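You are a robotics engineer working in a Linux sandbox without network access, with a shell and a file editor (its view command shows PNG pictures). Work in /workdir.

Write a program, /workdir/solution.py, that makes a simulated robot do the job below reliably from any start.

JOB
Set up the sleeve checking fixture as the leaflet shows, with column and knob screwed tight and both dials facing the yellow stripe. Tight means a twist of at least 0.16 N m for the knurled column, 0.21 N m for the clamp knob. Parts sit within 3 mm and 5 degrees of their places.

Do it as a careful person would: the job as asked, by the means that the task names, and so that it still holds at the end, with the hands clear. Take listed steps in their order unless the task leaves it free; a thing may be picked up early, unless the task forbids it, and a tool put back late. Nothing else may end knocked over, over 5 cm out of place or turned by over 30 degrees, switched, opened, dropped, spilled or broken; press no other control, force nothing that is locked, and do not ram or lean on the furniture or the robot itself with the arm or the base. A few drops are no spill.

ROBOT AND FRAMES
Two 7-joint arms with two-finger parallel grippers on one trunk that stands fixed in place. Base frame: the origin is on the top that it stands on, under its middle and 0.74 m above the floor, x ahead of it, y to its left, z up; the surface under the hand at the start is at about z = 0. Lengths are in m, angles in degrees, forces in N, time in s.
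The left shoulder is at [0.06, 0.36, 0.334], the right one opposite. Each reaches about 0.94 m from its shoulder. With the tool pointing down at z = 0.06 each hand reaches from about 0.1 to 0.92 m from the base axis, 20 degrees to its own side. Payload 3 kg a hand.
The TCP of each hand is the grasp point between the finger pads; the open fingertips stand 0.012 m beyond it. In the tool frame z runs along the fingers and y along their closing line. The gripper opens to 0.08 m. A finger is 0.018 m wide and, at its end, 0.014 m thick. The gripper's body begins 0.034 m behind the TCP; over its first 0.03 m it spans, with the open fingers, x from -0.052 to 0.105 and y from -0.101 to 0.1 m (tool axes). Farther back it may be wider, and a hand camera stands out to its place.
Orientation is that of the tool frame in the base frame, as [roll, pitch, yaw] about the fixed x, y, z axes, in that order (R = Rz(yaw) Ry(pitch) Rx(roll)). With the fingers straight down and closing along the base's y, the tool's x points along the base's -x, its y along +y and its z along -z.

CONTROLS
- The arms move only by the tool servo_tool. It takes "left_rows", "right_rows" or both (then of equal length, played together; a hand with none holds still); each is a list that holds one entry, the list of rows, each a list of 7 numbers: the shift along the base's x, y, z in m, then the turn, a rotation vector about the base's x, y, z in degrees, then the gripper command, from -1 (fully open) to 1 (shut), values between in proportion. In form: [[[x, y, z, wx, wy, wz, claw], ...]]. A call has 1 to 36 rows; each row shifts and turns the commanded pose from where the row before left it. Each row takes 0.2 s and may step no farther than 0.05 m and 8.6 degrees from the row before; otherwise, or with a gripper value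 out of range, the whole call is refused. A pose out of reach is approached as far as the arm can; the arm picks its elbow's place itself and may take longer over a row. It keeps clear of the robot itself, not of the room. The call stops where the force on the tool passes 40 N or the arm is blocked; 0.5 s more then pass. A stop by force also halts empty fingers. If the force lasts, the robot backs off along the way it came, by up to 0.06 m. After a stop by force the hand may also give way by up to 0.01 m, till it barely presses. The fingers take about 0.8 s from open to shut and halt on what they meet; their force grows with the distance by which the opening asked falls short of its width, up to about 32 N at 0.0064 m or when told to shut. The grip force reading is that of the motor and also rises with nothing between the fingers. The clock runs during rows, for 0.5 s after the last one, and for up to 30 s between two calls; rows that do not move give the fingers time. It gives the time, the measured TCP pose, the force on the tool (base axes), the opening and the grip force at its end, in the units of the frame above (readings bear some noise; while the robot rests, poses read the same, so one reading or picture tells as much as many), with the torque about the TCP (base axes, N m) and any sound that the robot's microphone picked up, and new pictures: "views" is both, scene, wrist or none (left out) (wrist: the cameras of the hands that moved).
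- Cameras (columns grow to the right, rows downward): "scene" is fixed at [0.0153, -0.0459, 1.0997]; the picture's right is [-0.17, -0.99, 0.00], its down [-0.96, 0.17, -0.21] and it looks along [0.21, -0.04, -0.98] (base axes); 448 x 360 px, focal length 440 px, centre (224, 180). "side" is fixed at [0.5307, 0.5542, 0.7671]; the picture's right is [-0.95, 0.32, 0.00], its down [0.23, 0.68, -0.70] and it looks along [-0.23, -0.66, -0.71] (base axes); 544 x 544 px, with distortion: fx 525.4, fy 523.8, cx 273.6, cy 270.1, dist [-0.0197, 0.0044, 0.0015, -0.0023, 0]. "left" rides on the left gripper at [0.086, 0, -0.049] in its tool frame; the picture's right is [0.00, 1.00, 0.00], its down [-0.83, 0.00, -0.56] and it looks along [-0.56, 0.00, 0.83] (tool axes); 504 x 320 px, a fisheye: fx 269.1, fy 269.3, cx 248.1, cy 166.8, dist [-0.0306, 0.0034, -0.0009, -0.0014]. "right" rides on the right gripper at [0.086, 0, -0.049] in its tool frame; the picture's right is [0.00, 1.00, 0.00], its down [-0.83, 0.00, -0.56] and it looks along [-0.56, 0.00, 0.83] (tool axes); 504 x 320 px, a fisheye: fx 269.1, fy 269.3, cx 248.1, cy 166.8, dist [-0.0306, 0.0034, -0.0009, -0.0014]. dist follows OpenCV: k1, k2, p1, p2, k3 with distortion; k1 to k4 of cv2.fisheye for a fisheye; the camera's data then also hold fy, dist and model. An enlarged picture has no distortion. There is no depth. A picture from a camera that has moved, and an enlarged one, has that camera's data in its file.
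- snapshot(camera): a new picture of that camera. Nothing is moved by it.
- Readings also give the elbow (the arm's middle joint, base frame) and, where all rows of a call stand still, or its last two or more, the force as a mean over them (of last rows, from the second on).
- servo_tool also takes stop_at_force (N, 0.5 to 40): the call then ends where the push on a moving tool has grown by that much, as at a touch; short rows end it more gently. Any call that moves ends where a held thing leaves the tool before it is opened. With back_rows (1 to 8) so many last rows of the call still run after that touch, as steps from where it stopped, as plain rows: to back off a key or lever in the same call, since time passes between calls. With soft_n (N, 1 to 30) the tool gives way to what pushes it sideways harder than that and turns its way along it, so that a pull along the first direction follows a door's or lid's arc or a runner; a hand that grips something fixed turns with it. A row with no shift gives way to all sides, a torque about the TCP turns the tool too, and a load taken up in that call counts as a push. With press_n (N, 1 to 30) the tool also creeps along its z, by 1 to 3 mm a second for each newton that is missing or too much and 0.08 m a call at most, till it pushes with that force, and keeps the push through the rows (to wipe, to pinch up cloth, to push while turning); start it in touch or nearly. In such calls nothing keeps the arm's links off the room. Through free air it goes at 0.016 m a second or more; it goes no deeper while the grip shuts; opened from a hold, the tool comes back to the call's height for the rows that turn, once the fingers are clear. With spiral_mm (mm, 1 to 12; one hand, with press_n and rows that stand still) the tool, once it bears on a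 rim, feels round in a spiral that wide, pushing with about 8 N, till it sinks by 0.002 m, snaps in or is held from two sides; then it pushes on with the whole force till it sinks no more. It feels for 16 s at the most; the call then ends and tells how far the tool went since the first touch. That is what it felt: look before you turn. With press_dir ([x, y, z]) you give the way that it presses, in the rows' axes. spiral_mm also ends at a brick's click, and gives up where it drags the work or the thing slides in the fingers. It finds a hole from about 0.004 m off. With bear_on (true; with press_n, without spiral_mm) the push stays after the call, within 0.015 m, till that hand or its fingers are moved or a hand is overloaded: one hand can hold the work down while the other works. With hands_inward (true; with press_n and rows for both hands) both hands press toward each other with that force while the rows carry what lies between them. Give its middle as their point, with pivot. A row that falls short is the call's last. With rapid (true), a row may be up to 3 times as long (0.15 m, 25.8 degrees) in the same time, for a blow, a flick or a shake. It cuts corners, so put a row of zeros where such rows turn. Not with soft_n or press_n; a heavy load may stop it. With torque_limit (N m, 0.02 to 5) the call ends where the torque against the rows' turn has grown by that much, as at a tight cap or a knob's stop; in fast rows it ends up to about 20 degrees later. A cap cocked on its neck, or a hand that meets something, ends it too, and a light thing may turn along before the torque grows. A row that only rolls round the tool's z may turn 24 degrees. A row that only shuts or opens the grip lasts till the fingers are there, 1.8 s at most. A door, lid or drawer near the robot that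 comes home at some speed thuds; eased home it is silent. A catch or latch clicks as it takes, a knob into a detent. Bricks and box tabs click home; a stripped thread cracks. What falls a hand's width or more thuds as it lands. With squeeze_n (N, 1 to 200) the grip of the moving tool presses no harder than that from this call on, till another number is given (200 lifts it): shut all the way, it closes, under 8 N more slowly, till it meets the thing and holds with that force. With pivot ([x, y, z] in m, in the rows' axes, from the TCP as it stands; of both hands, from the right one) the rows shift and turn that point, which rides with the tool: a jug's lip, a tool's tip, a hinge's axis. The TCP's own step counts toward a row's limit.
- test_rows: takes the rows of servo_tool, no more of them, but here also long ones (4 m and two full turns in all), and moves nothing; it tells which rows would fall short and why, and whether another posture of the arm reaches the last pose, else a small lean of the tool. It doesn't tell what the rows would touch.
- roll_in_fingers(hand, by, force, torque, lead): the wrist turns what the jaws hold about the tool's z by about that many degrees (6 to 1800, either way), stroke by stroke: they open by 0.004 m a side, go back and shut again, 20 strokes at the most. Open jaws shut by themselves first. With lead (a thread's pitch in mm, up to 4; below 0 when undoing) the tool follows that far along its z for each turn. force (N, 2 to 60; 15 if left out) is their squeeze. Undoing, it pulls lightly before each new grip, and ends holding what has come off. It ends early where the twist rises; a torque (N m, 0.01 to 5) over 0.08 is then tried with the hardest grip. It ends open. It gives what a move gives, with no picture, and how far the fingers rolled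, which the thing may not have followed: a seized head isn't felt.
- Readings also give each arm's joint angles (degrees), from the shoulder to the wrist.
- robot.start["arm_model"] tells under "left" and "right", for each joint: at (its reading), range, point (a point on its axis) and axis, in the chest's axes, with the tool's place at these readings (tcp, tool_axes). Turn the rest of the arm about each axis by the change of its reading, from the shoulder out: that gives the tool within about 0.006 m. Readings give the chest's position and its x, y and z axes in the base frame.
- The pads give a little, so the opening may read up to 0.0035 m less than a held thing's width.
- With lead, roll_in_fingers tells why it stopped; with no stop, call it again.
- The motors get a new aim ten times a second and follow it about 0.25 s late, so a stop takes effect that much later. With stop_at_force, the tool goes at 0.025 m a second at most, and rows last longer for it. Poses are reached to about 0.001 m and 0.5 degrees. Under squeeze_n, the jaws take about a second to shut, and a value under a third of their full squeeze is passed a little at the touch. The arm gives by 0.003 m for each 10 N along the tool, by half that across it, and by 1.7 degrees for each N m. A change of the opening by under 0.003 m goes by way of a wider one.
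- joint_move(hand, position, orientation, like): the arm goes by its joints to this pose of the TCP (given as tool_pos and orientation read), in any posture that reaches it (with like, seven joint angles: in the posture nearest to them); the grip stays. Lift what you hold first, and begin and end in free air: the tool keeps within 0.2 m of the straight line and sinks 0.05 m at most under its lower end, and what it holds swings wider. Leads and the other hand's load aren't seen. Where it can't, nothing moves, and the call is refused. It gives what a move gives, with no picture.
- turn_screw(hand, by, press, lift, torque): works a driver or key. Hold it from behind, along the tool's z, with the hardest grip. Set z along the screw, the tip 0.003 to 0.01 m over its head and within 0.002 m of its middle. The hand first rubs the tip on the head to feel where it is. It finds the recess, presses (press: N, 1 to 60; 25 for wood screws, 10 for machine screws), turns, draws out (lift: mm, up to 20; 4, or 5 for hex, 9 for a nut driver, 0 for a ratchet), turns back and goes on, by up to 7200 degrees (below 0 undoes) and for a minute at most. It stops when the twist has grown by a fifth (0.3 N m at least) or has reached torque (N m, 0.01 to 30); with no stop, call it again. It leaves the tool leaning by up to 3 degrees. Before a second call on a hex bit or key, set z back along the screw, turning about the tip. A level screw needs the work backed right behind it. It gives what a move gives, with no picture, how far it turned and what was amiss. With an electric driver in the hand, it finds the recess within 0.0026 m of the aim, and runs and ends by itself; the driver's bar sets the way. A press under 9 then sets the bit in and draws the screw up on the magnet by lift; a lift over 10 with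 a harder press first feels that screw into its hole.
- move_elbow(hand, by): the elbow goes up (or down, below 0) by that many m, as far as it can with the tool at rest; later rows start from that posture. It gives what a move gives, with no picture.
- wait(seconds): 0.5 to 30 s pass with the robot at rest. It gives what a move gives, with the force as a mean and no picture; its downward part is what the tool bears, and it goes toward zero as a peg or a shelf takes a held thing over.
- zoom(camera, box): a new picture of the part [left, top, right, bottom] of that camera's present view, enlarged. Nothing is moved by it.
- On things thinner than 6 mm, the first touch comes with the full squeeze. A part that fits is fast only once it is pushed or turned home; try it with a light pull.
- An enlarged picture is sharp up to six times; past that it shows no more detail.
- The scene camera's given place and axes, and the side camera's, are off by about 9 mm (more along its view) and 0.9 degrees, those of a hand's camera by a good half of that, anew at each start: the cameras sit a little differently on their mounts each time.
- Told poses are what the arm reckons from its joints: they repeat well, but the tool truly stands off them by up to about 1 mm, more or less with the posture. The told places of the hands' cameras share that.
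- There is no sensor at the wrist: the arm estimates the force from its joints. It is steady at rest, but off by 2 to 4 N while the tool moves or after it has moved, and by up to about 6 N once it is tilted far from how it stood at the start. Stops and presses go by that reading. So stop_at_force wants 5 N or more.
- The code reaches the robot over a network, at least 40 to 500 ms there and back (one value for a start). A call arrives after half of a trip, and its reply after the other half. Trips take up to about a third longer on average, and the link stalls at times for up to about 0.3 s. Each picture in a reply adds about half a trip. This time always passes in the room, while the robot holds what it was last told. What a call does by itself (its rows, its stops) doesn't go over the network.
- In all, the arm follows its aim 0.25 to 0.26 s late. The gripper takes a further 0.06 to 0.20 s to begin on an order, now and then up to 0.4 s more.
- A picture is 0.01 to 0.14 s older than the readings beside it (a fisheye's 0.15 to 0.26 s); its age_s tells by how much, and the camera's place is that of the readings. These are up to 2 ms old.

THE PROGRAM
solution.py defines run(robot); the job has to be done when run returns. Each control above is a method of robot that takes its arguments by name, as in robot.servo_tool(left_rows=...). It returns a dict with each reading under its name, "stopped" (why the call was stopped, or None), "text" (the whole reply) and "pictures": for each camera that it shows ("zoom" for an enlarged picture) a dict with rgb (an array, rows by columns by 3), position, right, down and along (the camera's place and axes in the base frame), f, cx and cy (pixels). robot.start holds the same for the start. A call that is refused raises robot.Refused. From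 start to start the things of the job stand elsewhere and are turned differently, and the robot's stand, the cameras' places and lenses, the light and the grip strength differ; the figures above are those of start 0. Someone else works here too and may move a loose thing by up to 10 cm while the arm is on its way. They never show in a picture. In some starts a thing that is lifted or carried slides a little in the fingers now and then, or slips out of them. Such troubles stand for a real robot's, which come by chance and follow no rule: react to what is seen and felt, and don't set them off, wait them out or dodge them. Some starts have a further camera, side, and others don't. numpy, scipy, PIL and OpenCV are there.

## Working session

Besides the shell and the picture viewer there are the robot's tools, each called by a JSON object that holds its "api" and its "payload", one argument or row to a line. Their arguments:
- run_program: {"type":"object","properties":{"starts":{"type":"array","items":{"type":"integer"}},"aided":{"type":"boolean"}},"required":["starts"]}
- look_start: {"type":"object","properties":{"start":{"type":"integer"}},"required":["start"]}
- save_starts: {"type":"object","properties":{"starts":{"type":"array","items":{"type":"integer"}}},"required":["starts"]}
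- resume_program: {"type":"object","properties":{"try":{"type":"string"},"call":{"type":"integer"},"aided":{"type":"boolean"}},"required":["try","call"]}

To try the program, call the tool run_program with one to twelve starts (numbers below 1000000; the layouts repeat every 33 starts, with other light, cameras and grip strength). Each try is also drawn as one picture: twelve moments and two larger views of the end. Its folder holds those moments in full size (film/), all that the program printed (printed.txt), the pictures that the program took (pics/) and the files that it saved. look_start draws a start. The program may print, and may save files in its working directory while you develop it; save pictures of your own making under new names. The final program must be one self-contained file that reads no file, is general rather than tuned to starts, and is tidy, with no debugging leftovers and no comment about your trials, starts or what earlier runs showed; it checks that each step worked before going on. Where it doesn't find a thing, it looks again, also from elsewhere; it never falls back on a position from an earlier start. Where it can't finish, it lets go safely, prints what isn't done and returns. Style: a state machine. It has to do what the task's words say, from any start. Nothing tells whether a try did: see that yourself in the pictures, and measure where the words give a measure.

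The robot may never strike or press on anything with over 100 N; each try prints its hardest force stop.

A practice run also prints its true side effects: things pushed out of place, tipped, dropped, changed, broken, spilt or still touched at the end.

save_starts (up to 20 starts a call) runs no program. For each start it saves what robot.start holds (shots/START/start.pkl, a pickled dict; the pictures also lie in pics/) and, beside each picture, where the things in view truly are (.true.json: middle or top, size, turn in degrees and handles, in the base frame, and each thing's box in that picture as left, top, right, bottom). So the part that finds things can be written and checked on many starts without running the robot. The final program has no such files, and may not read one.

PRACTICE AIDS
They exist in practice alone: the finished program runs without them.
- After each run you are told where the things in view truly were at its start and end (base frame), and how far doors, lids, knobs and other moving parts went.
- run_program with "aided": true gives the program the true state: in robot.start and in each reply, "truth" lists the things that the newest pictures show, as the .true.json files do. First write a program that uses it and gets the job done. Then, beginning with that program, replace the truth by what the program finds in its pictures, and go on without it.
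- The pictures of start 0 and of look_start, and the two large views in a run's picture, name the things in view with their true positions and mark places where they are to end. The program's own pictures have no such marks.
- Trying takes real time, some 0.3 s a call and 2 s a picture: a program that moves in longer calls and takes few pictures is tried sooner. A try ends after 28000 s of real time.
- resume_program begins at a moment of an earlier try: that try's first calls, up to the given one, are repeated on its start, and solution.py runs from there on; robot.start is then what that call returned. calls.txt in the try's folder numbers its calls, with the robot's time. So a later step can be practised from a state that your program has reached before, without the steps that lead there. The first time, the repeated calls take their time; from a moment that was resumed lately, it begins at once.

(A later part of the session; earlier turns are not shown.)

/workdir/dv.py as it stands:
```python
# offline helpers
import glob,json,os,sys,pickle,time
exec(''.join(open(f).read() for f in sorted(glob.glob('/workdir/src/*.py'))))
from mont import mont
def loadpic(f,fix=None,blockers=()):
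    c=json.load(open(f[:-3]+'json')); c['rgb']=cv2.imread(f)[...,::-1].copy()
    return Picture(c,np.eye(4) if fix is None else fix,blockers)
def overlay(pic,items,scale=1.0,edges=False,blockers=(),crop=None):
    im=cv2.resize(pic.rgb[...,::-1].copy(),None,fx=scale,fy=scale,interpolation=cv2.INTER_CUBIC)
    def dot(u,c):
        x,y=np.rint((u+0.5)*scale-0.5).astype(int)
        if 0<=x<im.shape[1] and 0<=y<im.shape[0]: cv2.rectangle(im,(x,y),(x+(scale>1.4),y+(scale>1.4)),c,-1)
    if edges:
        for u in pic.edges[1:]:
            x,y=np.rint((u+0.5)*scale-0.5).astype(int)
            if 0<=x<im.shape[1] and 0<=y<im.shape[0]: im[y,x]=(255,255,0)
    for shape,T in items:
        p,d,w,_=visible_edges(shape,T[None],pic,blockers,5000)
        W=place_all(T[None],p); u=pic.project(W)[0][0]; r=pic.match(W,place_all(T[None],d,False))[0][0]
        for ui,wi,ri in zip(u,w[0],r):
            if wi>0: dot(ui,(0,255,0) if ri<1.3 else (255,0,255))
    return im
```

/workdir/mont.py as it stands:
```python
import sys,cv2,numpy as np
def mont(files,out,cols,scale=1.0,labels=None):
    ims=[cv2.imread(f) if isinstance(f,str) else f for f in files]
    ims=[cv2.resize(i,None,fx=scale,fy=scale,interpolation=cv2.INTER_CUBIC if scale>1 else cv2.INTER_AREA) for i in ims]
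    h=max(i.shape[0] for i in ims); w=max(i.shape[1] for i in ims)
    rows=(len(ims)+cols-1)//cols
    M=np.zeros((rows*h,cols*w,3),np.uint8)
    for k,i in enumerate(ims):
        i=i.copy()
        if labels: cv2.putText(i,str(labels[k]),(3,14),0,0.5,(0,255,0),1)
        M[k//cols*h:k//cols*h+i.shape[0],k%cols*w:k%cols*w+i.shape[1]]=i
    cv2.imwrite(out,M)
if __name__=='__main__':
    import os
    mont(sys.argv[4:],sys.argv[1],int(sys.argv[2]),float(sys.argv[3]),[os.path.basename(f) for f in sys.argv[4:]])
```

```bash
cd /workdir; R=$(ls -d runs/*|tail -1); head -c 3500 $R/printed.txt ; rm tmp/a.png; python3 mont.py tmp/a.png 5 0.75 $(ls $R/pics/*zoom.png | head -10)
```

```text
no ik right [ 0.36104763 -0.465       0.14836225]
refused it found no way there; nothing moved
grip left 0.04 0.0399 0.0 None
grip left 0 0.0125 32.3 None
plain 0
 mv left [-0.2 -0.2  2.1] stopped in row 1 (left hand): the force on the tool changed by as much as was asked; the commanded pose now lies on the row's line, as far along as the tool got [-1.8, -0.6, 0.6]
   t 36.1 [0.3125, -0.0799, 0.0361] [-179.9, -0.4, 180.0] F [-1.8, -0.6, 0.6] M [0.24, -0.31, 0.09] gap 0.0125 31.9 stopped in row 1 (left hand): the force on the tool changed by as much as was asked; the commanded pose now lies on the row's line, as far along as the tool got
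plain 1
 mv left [-0.9  0.1  1.8] stopped in row 1 (left hand): the force on the tool changed by as much as was asked; the commanded pose now lies on the row's line, as far along as the tool got [-0.6, -0.8, 0.9]
   t 39.7 [0.3128, -0.0796, 0.0358] [-180.0, 0.1, 180.0] F [-0.6, -0.8, 0.9] M [0.39, -0.08, 0.15] gap 0.0129 32.5 stopped in row 1 (left hand): the force on the tool changed by as much as was asked; the commanded pose now lies on the row's line, as far along as the tool got
plain 2
 mv left [-1.2  0.  12.6] stopped in row 1 (left hand): the force on the tool changed by as much as was asked; the commanded pose now lies on the row's line, as far along as the tool got [0.8, -1.1, -0.1]
   t 43.0 [0.3135, -0.0797, 0.0466] [-180.0, 0.1, 180.0] F [0.8, -1.1, -0.1] M [0.15, -0.06, 0.07] gap 0.0129 32.1 stopped in row 1 (left hand): the force on the tool changed by as much as was asked; the commanded pose now lies on the row's line, as far along as the tool got
plain -1
 mv left [ 1.  -0.2  1.8] stopped in row 1 (left hand): the force on the tool changed by as much as was asked; the commanded pose now lies on the row's line, as far along as the tool got [0.9, -0.6, -0.6]
   t 46.5 [0.3127, -0.0799, 0.0358] [-179.9, -0.3, 180.0] F [0.9, -0.6, -0.6] M [0.29, -0.12, 0.2] gap 0.0129 31.9 stopped in row 1 (left hand): the force on the tool changed by as much as was asked; the commanded pose now lies on the row's line, as far along as the tool got
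plain -2
 mv left [1.2 0.  1.6] stopped in row 1 (left hand): the force on the tool changed by as much as was asked; the commanded pose now lies on the row's line, as far along as the tool got [2.5, 0.7, -0.5]
   t 50.1 [0.3119, -0.0797, 0.0356] [180.0, 0.2, 180.0] F [2.5, 0.7, -0.5] M [0.0, -0.22, 0.07] gap 0.0129 32.1 stopped in row 1 (left hand): the force on the tool changed by as much as was asked; the commanded pose now lies on the row's line, as far along as the tool got
spiral 3
   t 57.4 [0.3127, -0.0794, 0.0352] [-179.6, -0.2, -180.0] F [-0.6, -1.1, -0.4] M [0.1, -0.07, 0.07] gap 0.0129 32.1 the left tool went since the first touch: [-0.0005, -0.0025, -0.0132] | stopped in row 1 (left hand): it sank and bears again, or is held from two sides; the commanded pose is now the measured one
spiral 0
   t 66.3 [0.3122, -0.0794, 0.035] [-179.3, 0.5, -179.9] F [0.0, -1.4, -1.9] M [-0.06, -0.11, -0.06] gap 0.0129 31.7 the left tool went since the first touch: [-0.0004, 0.0007, -0.0001] | stopped in row 1 (left hand): it sank and bears again, or is held from two sides; the commanded pose is now the measured one
grip left 0.03 0.03 0.0 None
grip left 0.05 0.0498 0.0 None
grip left 0 0.0257 31.6 None
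column
 mv left [-0.5  0.   8.2] stopped in row 1 (left hand): the force on the tool changed by as much as was asked; the commanded pose now lies on the row's line, as fa
```

View /workdir/tmp/a.png

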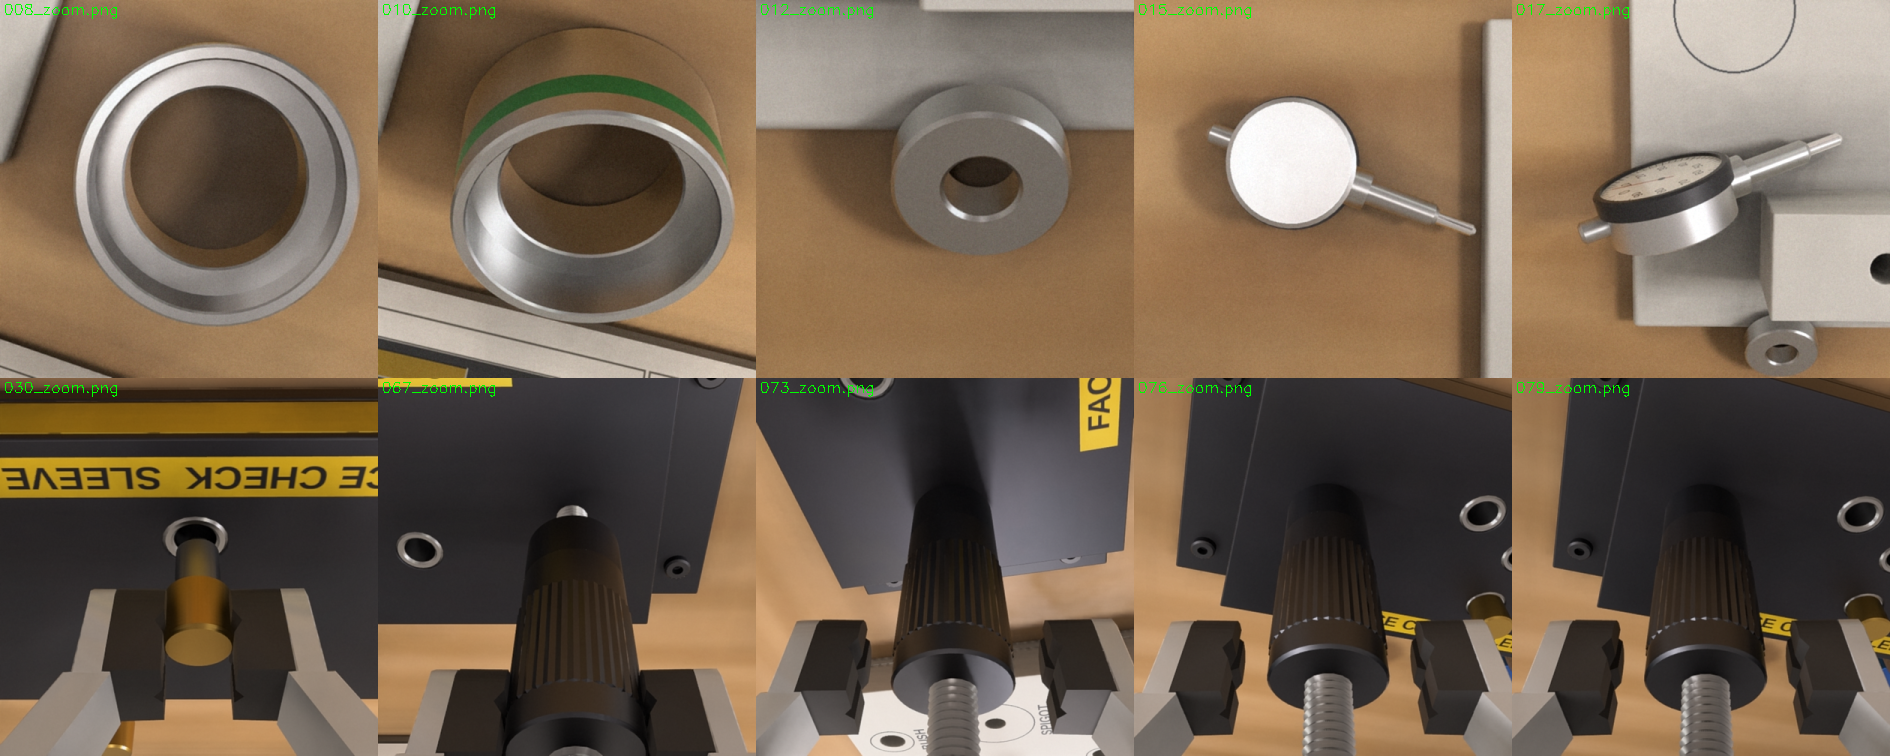

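```bash
cd /workdir && ls && wc -l src/*.py devlib.py exp.py dv.py mont.py && cat src/a_head.py src/b_shapes.py
```

```text
devlib.py
dv.py
exp.py
mont.py
pics
runs
shots
solution.py
src
start0
t1.py
t2.py
t3.py
tmp
   76 src/a_head.py
  166 src/b_shapes.py
   82 src/c_arm.py
  161 src/d_vision.py
  113 devlib.py
   24 exp.py
   22 dv.py
   15 mont.py
  659 total
"""Sets up the sleeve checking fixture with a two-armed robot."""
import itertools
from dataclasses import dataclass, field

import cv2
import numpy as np
from scipy.spatial.transform import Rotation

MM = 0.001
X, Y, Z = np.eye(3)
HANDS = ("left", "right")


# ---------------------------------------------------------------- poses

def unit(v):
    v = np.asarray(v, float)
    return v / (np.linalg.norm(v, axis=-1, keepdims=True) + 1e-12)


def turn(axis, degrees):
    return Rotation.from_rotvec(unit(axis) * np.radians(degrees)).as_matrix()


def pose(position=(0, 0, 0), rotation=None):
    T = np.eye(4)
    T[:3, 3] = position
    if rotation is not None:
        T[:3, :3] = rotation
    return T


def inverse(T):
    return pose(-T[:3, :3].T @ T[:3, 3], T[:3, :3].T)


def apply(T, points):
    return np.asarray(points) @ T[:3, :3].T + T[:3, 3]


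def shifted(T, by):
    return pose(T[:3, 3] + by, T[:3, :3])


def axes(z, x):
    """The rotation with this z axis whose x axis is nearest to x."""
    z = unit(z)
    y = unit(np.cross(z, x))
    return np.column_stack([np.cross(y, z), y, z])


def aligning(a, b):
    """The smallest rotation that takes direction a to direction b."""
    return turn(np.cross(a, b) + 1e-12 * Y, angle(a, b))


def angle(a, b):
    return float(np.degrees(np.arccos(np.clip(unit(a) @ unit(b), -1, 1))))


def heading(degrees):
    return np.array([np.cos(np.radians(degrees)), np.sin(np.radians(degrees)), 0.0])


def rotation_vector(R):
    return Rotation.from_matrix(R).as_rotvec()


def nudge(step):
    """The pose of a small step: three shifts, then a rotation vector."""
    return pose(step[:3], Rotation.from_rotvec(step[3:]).as_matrix())


def distance(a, b):
    return float(np.linalg.norm(np.asarray(a) - np.asarray(b)))


# ---------------------------------------------------------------- shapes

@dataclass
class Solid:
    """A box, or a cylinder about its z axis; half holds its half sizes."""
    pose: np.ndarray
    half: np.ndarray
    round: bool = False

    def moved(self, T):
        return Solid(T @ self.pose, self.half, self.round)

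    def local(self, points):
        return (points - self.pose[:3, 3]) @ self.pose[:3, :3]

    def gap(self, points):
        """Signed distance of the points from the surface."""
        p = np.abs(self.local(points))
        if self.round:
            over = np.stack([np.hypot(p[..., 0], p[..., 1]) - self.half[0], p[..., 2] - self.half[2]], axis=-1)
        else:
            over = p - self.half
        return np.linalg.norm(np.maximum(over, 0), axis=-1) + np.minimum(over.max(axis=-1), 0)

    def hides(self, points, eye, slack=0.3 * MM):
        """Whether the solid stands between each point and the eye."""
        p = self.local(points)
        d = self.local(eye) - p + 1e-12
        half = self.half - slack
        a, b = (-half - p) / d, (half - p) / d
        enter, leave = np.minimum(a, b), np.maximum(a, b)
        if self.round:
            dd = d[..., 0] ** 2 + d[..., 1] ** 2
            middle = -(p[..., 0] * d[..., 0] + p[..., 1] * d[..., 1]) / dd
            square = middle ** 2 - (p[..., 0] ** 2 + p[..., 1] ** 2 - half[0] ** 2) / dd
            chord = np.where(square > 0, np.sqrt(np.abs(square)), -1)
            enter[..., :2], leave[..., :2] = (middle - chord)[..., None], (middle + chord)[..., None]
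        first, last = enter.max(axis=-1), leave.min(axis=-1)
        return (first < last) & (first < 1) & (last > 0)

    def skin(self, spacing):
        """Points spread over the surface."""
        ticks = [np.linspace(-h, h, int(np.ceil(2 * h / spacing)) + 1) for h in self.half]
        if self.round:
            points = []
            for r in ticks[0][ticks[0] >= -1e-9]:
                around = np.linspace(0, 2 * np.pi, int(2 * np.pi * r / spacing) + 6, endpoint=False)
                for z in (ticks[2] if r > self.half[0] - 1e-9 else ticks[2][[0, -1]]):
                    points.append(np.column_stack([r * np.cos(around), r * np.sin(around), 0 * around + z]))
            return apply(self.pose, np.vstack(points))
        grid = np.stack(np.meshgrid(*ticks), axis=-1).reshape(-1, 3)
        return apply(self.pose, grid[(np.abs(grid) > self.half - 1e-9).any(axis=1)])


def box(xs, ys, zs):
    """The box between these limits in mm."""
    limits = np.sort(np.array([xs, ys, zs], float), axis=1) * MM
    return Solid(pose(limits.mean(axis=1)), (limits[:, 1] - limits[:, 0]) / 2)


def cylinder(radius, zs, at=(0, 0)):
    """The upright cylinder of these measures in mm."""
    solid = box((at[0] - radius, at[0] + radius), (at[1] - radius, at[1] + radius), zs)
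    solid.round = True
    return solid


class Shape:
    """What a thing looks like and the room it takes up; built from measures in mm.

    An edge sample is a point, its direction, the normals of the two faces that meet there and
    the weight it has when both faces are seen. A patch is a point on a face with its colour.
    """

    def __init__(self, spacing=2.0):
        self.spacing = spacing
        self.solids, self.edge_list, self.patch_list = [], [], []

    def add_edges(self, frame, points, directions, one, other, weight):
        points = np.asarray(points, float)
        vectors = [np.broadcast_to(v, points.shape) @ frame[:3, :3].T for v in (directions, one, other)]
        self.edge_list.append(np.column_stack([apply(frame, points * MM), *vectors, np.full(len(points), weight)]))

    def add_patches(self, frame, points, normals, colour):
        if colour:
            normals = np.broadcast_to(normals, np.shape(points)) @ frame[:3, :3].T
            self.patch_list.append((apply(frame, np.asarray(points) * MM), normals, colour))

    def spokes(self, radius):
        around = np.linspace(0, 2 * np.pi, max(12, int(2 * np.pi * radius / self.spacing)), endpoint=False)
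        return np.column_stack([np.cos(around), np.sin(around), 0 * around])

    def circle(self, radius, centre, weight=1.0, normal=Z):
        """A circle drawn on, or a hole in, a level face."""
        out = self.spokes(radius)
        self.add_edges(np.eye(4), out * radius + centre, np.cross(Z, out), normal, normal, weight)
        return self

    def line(self, start, end, one=Z, other=Z, weight=1.0):
        count = max(2, int(distance(start, end) / self.spacing))
        points = np.linspace(start, end, count + 2)[1:-1]
        self.add_edges(np.eye(4), points, unit(np.subtract(end, start)), one, other, weight)
        return self

    def outline(self, corners, normal=Z, weight=1.0):
        """A polygon drawn on a face."""
        for start, end in zip(corners, corners[1:] + corners[:1]):
            self.line(start, end, normal, normal, weight)
        return self

    def block(self, xs, ys, zs, colour=None, crease=0.5):
        self.solids.append(box(xs, ys, zs))
        limits = np.array([xs, ys, zs], float)
        for along in range(3):
            a, b = (along + 1) % 3, (along + 2) % 3
            for i, j in itertools.product((0, 1), repeat=2):
                ends = limits.T.copy()
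                ends[:, a], ends[:, b] = limits[a, i], limits[b, j]
                self.line(*ends, np.eye(3)[a] * (2 * i - 1), np.eye(3)[b] * (2 * j - 1), crease)
        grid = np.meshgrid(np.linspace(*xs, 14)[1:-1], np.linspace(*ys, 8)[1:-1])
        for level, normal in zip(zs, (-Z, Z)):
            self.add_patches(np.eye(4), np.column_stack([grid[0].ravel(), grid[1].ravel(), np.full(72, level)]),
                             normal, colour)
        return self

    def lathe(self, profile, solids, frame=np.eye(4), crease=0.5):
        """A turned body. The profile goes (radius, height, colour from here on) outward, up and inward."""
        self.solids += [cylinder(r, (low, high)).moved(frame) for r, low, high in solids]
        corners = np.array([corner[:2] for corner in profile], float)
        steps = np.diff(corners, axis=0)
        normals = unit(np.column_stack([steps[:, 1], -steps[:, 0]]))
        for k, (radius, height) in enumerate(corners):
            if radius > 0:
                out = self.spokes(radius)
                one, other = (normals[np.clip(i, 0, len(normals) - 1)] for i in (k - 1, k))
                self.add_edges(frame, out * radius + Z * height, np.cross(Z, out), out * one[0] + Z * one[1],
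                               out * other[0] + Z * other[1], crease)
        for corner, step, normal, entry in zip(corners, steps, normals, profile):
            count = int(np.linalg.norm(step) / self.spacing)
            for radius, height in corner + step * ((np.arange(count) + 0.5) / max(count, 1))[:, None]:
                out = self.spokes(radius / 2)
                self.add_patches(frame, out * radius + Z * height, out * normal[0] + Z * normal[1],
                                 entry[2] if len(entry) > 2 else None)
                if normal[0] > 0.99:
                    out = np.array([heading(a) for a in range(0, 360, 10)])
                    self.add_edges(frame, out * radius + Z * height, Z, out @ turn(Z, 5), out @ turn(Z, -5), 0)
        return self

    def done(self):
        edges = np.vstack(self.edge_list)
        edges = edges[np.random.default_rng(0).permutation(len(edges))]
        self.points, self.directions, self.one, self.other = np.split(edges[:, :12], 4, axis=1)
        self.crease = edges[:, 12]
        self.patches = {}
        for colour in {entry[2] for entry in self.patch_list}:
            chosen = [entry for entry in self.patch_list if entry[2] == colour]
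            self.patches[colour] = tuple(np.vstack([entry[k] for entry in chosen]) for k in (0, 1))
        self.middle = (self.points.min(axis=0) + self.points.max(axis=0)) / 2
        self.radius = np.linalg.norm(self.points - self.middle, axis=1).max()
        self.skin = np.vstack([solid.skin(max(4 * MM, self.radius / 12)) for solid in self.solids])
        return self

    def placed(self, T):
        return [solid.moved(T) for solid in self.solids]
```

```bash
cd /workdir && cat src/c_arm.py src/d_vision.py
```

```text
# ---------------------------------------------------------------- arm kinematics

EASY_POSTURE = np.radians([0, -10, 0, 120, 0, 50, -30])
JOINT_MARGIN = np.radians(5)


class Arm:
    """Forward and inverse kinematics, for many postures at once."""

    def __init__(self, model, chest):
        self.at = np.radians(model["at"])
        self.low, self.high = np.radians(model["range"]).T
        self.points = np.array(model["point"]) + chest
        self.axes = unit(model["axis"])
        tool_axes = np.array(model["tool_axes"])
        self.tool = pose(np.array(model["tcp"]) + chest, axes(tool_axes[2], tool_axes[0]))
        self.cross = np.array([np.cross(np.eye(3), a) for a in self.axes])
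        self.side = np.sign(self.points[0, 1])

    def chain(self, q):
        """Joint points, joint axes and tool pose of postures q (n by 7)."""
        n = len(q)
        R, p = np.tile(np.eye(3), (n, 1, 1)), np.zeros((n, 3))
        points, directions = np.empty((n, 7, 3)), np.empty((n, 7, 3))
        for j in range(7):
            points[:, j] = R @ self.points[j] + p
            directions[:, j] = R @ self.axes[j]
            a, K = (q[:, j] - self.at[j])[:, None, None], self.cross[j]
            R = R @ (np.eye(3) + np.sin(a) * K + (1 - np.cos(a)) * (K @ K))
            p = points[:, j] - R @ self.points[j]
        T = np.tile(np.eye(4), (n, 1, 1))
        T[:, :3, :3] = R @ self.tool[:3, :3]
        T[:, :3, 3] = R @ self.tool[:3, 3] + p
        return points, directions, T

    def solve(self, goals, q, rounds=40, ease=0.15):
        """Postures near q that reach the goal poses, and which of them do."""
        q = np.array(q, float)
        low, high = self.low + JOINT_MARGIN, self.high - JOINT_MARGIN
        for k in range(rounds + 1):
            points, directions, T = self.chain(q)
            spin = rotation_vector(goals[:, :3, :3] @ T[:, :3, :3].transpose(0, 2, 1))
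            error = np.hstack([goals[:, :3, 3] - T[:, :3, 3], 0.25 * spin])
            if k == rounds:
                return q, np.linalg.norm(error, axis=1) < 1 * MM
            J = np.concatenate([np.cross(directions, T[:, None, :3, 3] - points), 0.25 * directions], axis=2)
            free = np.where((q <= low) | (q >= high), 0.05, 1.0) if k % 4 else np.ones_like(q)
            drift = -free * self.strain_slope(q) * (ease if k < rounds - 6 else 0)
            rest = error - np.einsum("nji,nj->ni", J, drift)
            A = np.einsum("nji,nj,njk->nik", J, free, J) + 2e-4 * np.eye(6)
            step = drift + free * np.einsum("nji,ni->nj", J, np.linalg.solve(A, rest[..., None])[..., 0])
            step *= np.minimum(1, 0.4 / (np.abs(step).max(axis=1, keepdims=True) + 1e-9))
            q = np.clip(q + step, low, high)

    def strain(self, q):
        """How awkward postures are: elbow off to the side, joints near their ends."""
        near = np.maximum(0, 1 - np.minimum(q - self.low, self.high - q) / 0.5)
        return 0.5 * q[:, 2] ** 2 + 0.25 * q[:, 4] ** 2 + 2 * (near ** 2).sum(axis=1)

    def strain_slope(self, q):
        slope = 8 * (np.maximum(0, 1 - (self.high - q) / 0.5) - np.maximum(0, 1 - (q - self.low) / 0.5))
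        return np.clip(slope + q * [0, 0, 1, 0, 0.5, 0, 0], -2, 2)

    def seeds(self, goals):
        """Starting postures for each goal: facing it, the last joint either way round."""
        away = goals[:, :2, 3] - self.points[0, :2]
        q = np.tile(EASY_POSTURE, (len(goals), 1))
        q[:, 0] = np.clip(np.arctan2(away[:, 1], away[:, 0]) * self.axes[0, 2], -2.5, 2.5)
        result = []
        for roll, wrist in ((-2.6, 0), (-0.8, 0), (1.0, 0), (-1.8, 1.3), (0.3, 1.3), (-1.8, -1.3), (0.3, -1.3)):
            q[:, 6], q[:, 4] = roll, wrist
            result.append(q.copy())
        return np.stack(result, axis=1)

    def postures(self, goals):
        """For each goal pose, several postures and their strain (infinite where it is missed)."""
        seeds = self.seeds(goals)
        n, k = seeds.shape[:2]
        q, reached = self.solve(np.repeat(goals, k, axis=0), seeds.reshape(-1, 7))
        return q.reshape(n, k, 7), np.where(reached, self.strain(q), np.inf).reshape(n, k)


# ---------------------------------------------------------------- pictures and pose fitting

DIRECTIONS = 8


class Picture:
    """An enlarged picture of a hand camera, with its edges laid out for quick matching."""

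    def __init__(self, data, mount_fix, blockers=()):
        self.rgb = np.asarray(data["rgb"])
        self.f, self.centre = data["f"], np.array([data["cx"], data["cy"]]) - 0.5
        self.told = pose(data["position"], axes(data["along"], data["right"]))
        self.mount_fix = mount_fix
        self.blockers = list(blockers)
        self.size = np.array(self.rgb.shape[1::-1])
        self.find_edges()

    @property
    def camera(self):
        return self.told @ self.mount_fix

    def project(self, points):
        """Pixels and depths of points."""
        camera = self.camera
        p = (points - camera[:3, 3]) @ camera[:3, :3]
        depth = np.maximum(p[..., 2], 1e-3)
        return self.f * p[..., :2] / depth[..., None] + self.centre, depth

    def inside(self, pixels, border=3):
        return ((pixels >= border) & (pixels <= self.size - 1 - border)).all(axis=-1)

    def on_level(self, pixels, height):
        """Where the rays through these pixels meet a level plane."""
        camera = self.camera
        pixels = (np.asarray(pixels, float) - self.centre) / self.f
        rays = np.concatenate([pixels, np.ones_like(pixels[..., :1])], axis=-1) @ camera[:3, :3].T
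        return camera[:3, 3] + rays * ((height - camera[2, 3]) / np.minimum(rays[..., 2:], -0.05))

    def shows(self, point, blockers=()):
        eye = self.camera[:3, 3]
        return bool(self.inside(self.project(point)[0], 8)) and not any(
            solid.hides(point[None], eye)[0] for solid in [*self.blockers, *blockers])

    def find_edges(self):
        r, g, b = cv2.split(cv2.GaussianBlur(self.rgb.astype(np.float32), (0, 0), 1.1))
        channels = cv2.merge([(r + g + b) / 3, 1.3 * (r - g), g - b])
        light = cv2.GaussianBlur(channels[..., 0], (0, 0), 7) + 25
        dx, dy = (cv2.Sobel(channels, cv2.CV_32F, i, 1 - i, scale=1 / 8) for i in (1, 0))
        xx, yy, xy = (dx * dx).sum(axis=2), (dy * dy).sum(axis=2), (dx * dy).sum(axis=2)
        across = 0.5 * np.arctan2(2 * xy, xx - yy)
        strength = np.sqrt((xx + yy + np.hypot(xx - yy, 2 * xy)) / 2) / light
        cols, rows = np.meshgrid(*(np.arange(n, dtype=np.float32) for n in self.size))
        c, s = np.cos(across), np.sin(across)
        before, after = (cv2.remap(strength, cols + k * c, rows + k * s, cv2.INTER_LINEAR) for k in (-1, 1))
        ridge = (strength >= before) & (strength > after) & (strength > max(0.009, 3.2 * np.median(strength)))
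        _, labels, stats, _ = cv2.connectedComponentsWithStats(ridge.astype(np.uint8))
        ridge &= stats[labels, cv2.CC_STAT_AREA] >= 5
        offset = 0.5 * (before - after)[ridge] / (before + after - 2 * strength)[ridge]
        self.edge_normals = np.column_stack([c[ridge], s[ridge]])
        found = np.column_stack([cols[ridge], rows[ridge]]) + offset[:, None] * self.edge_normals
        self.edges = np.vstack([[-1e4, -1e4], found])
        self.nearest = np.zeros((DIRECTIONS, *ridge.shape), np.uint16)
        for k in range(DIRECTIONS):
            alike = ridge & (np.cos(2 * (across - k * np.pi / DIRECTIONS)) > 0.68)
            if alike.any():
                _, labels = cv2.distanceTransformWithLabels((~alike).astype(np.uint8), cv2.DIST_L2, 3,
                                                            labelType=cv2.DIST_LABEL_PIXEL)
                self.nearest[k] = np.r_[0, np.flatnonzero(alike[ridge]) + 1][labels]

    def match(self, points, directions):
        """For model edges: distance to the nearest like edge, its part across, and its slope by the point."""
        camera = self.camera
        pixels, depth = self.project(points)
        flat = (pixels - self.centre) / self.f
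        d = directions @ camera[:3, :3]
        along = d[..., :2] - flat * d[..., 2:]
        normal = unit(along[..., ::-1] * [-1, 1])
        k = np.rint(np.arctan2(normal[..., 1], normal[..., 0]) * DIRECTIONS / np.pi).astype(int) % DIRECTIONS
        at = np.clip(np.rint(pixels), 0, self.size - 1).astype(int)
        miss = self.edges[self.nearest[k, at[..., 1], at[..., 0]]] - pixels
        across = (miss * normal).sum(axis=-1)
        reach = np.maximum(np.abs(across), np.linalg.norm(miss, axis=-1) - 0.7)
        slope = np.concatenate([normal, -(normal * flat).sum(axis=-1, keepdims=True)], axis=-1)
        return reach, across, (slope * (self.f / depth)[..., None]) @ camera[:3, :3].T


def place_all(poses, vectors, shift=True):
    return vectors @ poses[:, :3, :3].transpose(0, 2, 1) + (poses[:, None, :3, 3] if shift else 0)


def blockers_near(solids, centre, radius, eye):
    """The solids that may come between the eye and a ball."""
    line = np.linspace(centre, eye, 24)
    return [s for s in solids if s.gap(line).min() < radius + distance(centre, eye) / 40]


def visible_edges(shape, poses, picture, blockers, count):
    """For each pose, up to count edge samples that the picture should show, and their weights."""
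    eye = picture.camera[:3, 3]
    local_eye = np.einsum("hji,hj->hi", poses[:, :3, :3], eye - poses[:, :3, 3])
    one, other = (local_eye @ n.T > (shape.points * n).sum(axis=1) for n in (shape.one, shape.other))
    weight = np.where(one != other, 1.0, one * shape.crease)
    chosen = np.argsort(weight == 0, axis=1, kind="stable")[:, :min(count, (weight > 0).sum(axis=1).max() + 1)]
    weight = np.take_along_axis(weight, chosen, axis=1)
    points = shape.points[chosen]
    for solid in shape.solids:
        weight[solid.hides(points, local_eye[:, None]) & (solid.gap(points) > -0.8 * MM)] = 0
    whole = weight.sum(axis=1)
    world = place_all(poses, points)
    weight[~picture.inside(picture.project(world)[0])] = 0
    centres = poses[:, :3, :3] @ shape.middle + poses[:, :3, 3]
    radius = shape.radius + np.linalg.norm(centres - centres.mean(axis=0), axis=1).max()
    for solid in blockers_near(picture.blockers + list(blockers), centres.mean(axis=0), radius, eye):
        weight[solid.hides(world, eye) & (solid.gap(world) > 0)] = 0
    return points, shape.directions[chosen], weight, whole


def agreement(shape, poses, pictures, blockers=(), tolerance=1.0, count=250):
    """For each pose and picture: the share of the visible edges that is found, and the share that is visible."""
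    found, seen = [], []
    for picture in pictures:
        points, directions, weight, whole = visible_edges(shape, poses, picture, blockers, count)
        reach = picture.match(place_all(poses, points), place_all(poses, directions, False))[0]
        found.append((weight * np.exp(-0.5 * (reach / tolerance) ** 2)).sum(axis=1) / (weight.sum(axis=1) + 1e-6))
        seen.append(weight.sum(axis=1) / (whole + 1e-6))
    return np.array(found).T, np.array(seen).T


def edge_score(shape, poses, pictures, blockers=(), tolerance=1.0, count=250):
    found, seen = agreement(shape, poses, pictures, blockers, tolerance, count)
    return (found * seen).sum(axis=1) / (seen.sum(axis=1) + 0.1)


def refine(shape, poses, pictures, blockers=(), reaches=(6, 3, 1.5), stiffness=(1, 1, 1, 1, 1, 1), count=150,
           rounds=3):
    """Draws many guesses of a pose onto the pictures' edges at once.

    reaches are the distances in pixels over which edges pull, stage by stage. stiffness holds the
    poses back along and about the base's axes; a very large value locks that freedom.
    """
    poses = np.array(poses)
    scale = np.r_[np.ones(3), np.full(3, shape.radius)]
    for pull in reaches:
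        samples = [visible_edges(shape, poses, picture, blockers, count) for picture in pictures]
        for _ in range(rounds):
            centres = poses[:, :3, :3] @ shape.middle + poses[:, :3, 3]
            A = np.tile(np.diag(np.multiply(stiffness, scale ** 2) * 4e5), (len(poses), 1, 1))
            b = np.zeros((len(poses), 6))
            for picture, (points, directions, weight, _) in zip(pictures, samples):
                world = place_all(poses, points)
                reach, across, slope = picture.match(world, place_all(poses, directions, False))
                J = np.concatenate([slope, np.cross(world - centres[:, None], slope)], axis=-1)
                weighted = J * (weight / (1 + (reach / pull) ** 2) ** 2)[..., None]
                A += weighted.transpose(0, 2, 1) @ J
                b += np.einsum("hnk,hn->hk", weighted, across)
            step = np.linalg.solve(A, b[..., None])[..., 0]
            poses[:, :3, :3] = Rotation.from_rotvec(step[:, 3:]).as_matrix() @ poses[:, :3, :3]
            poses[:, :3, 3] = centres + step[:, :3] - poses[:, :3, :3] @ shape.middle
    return poses
```

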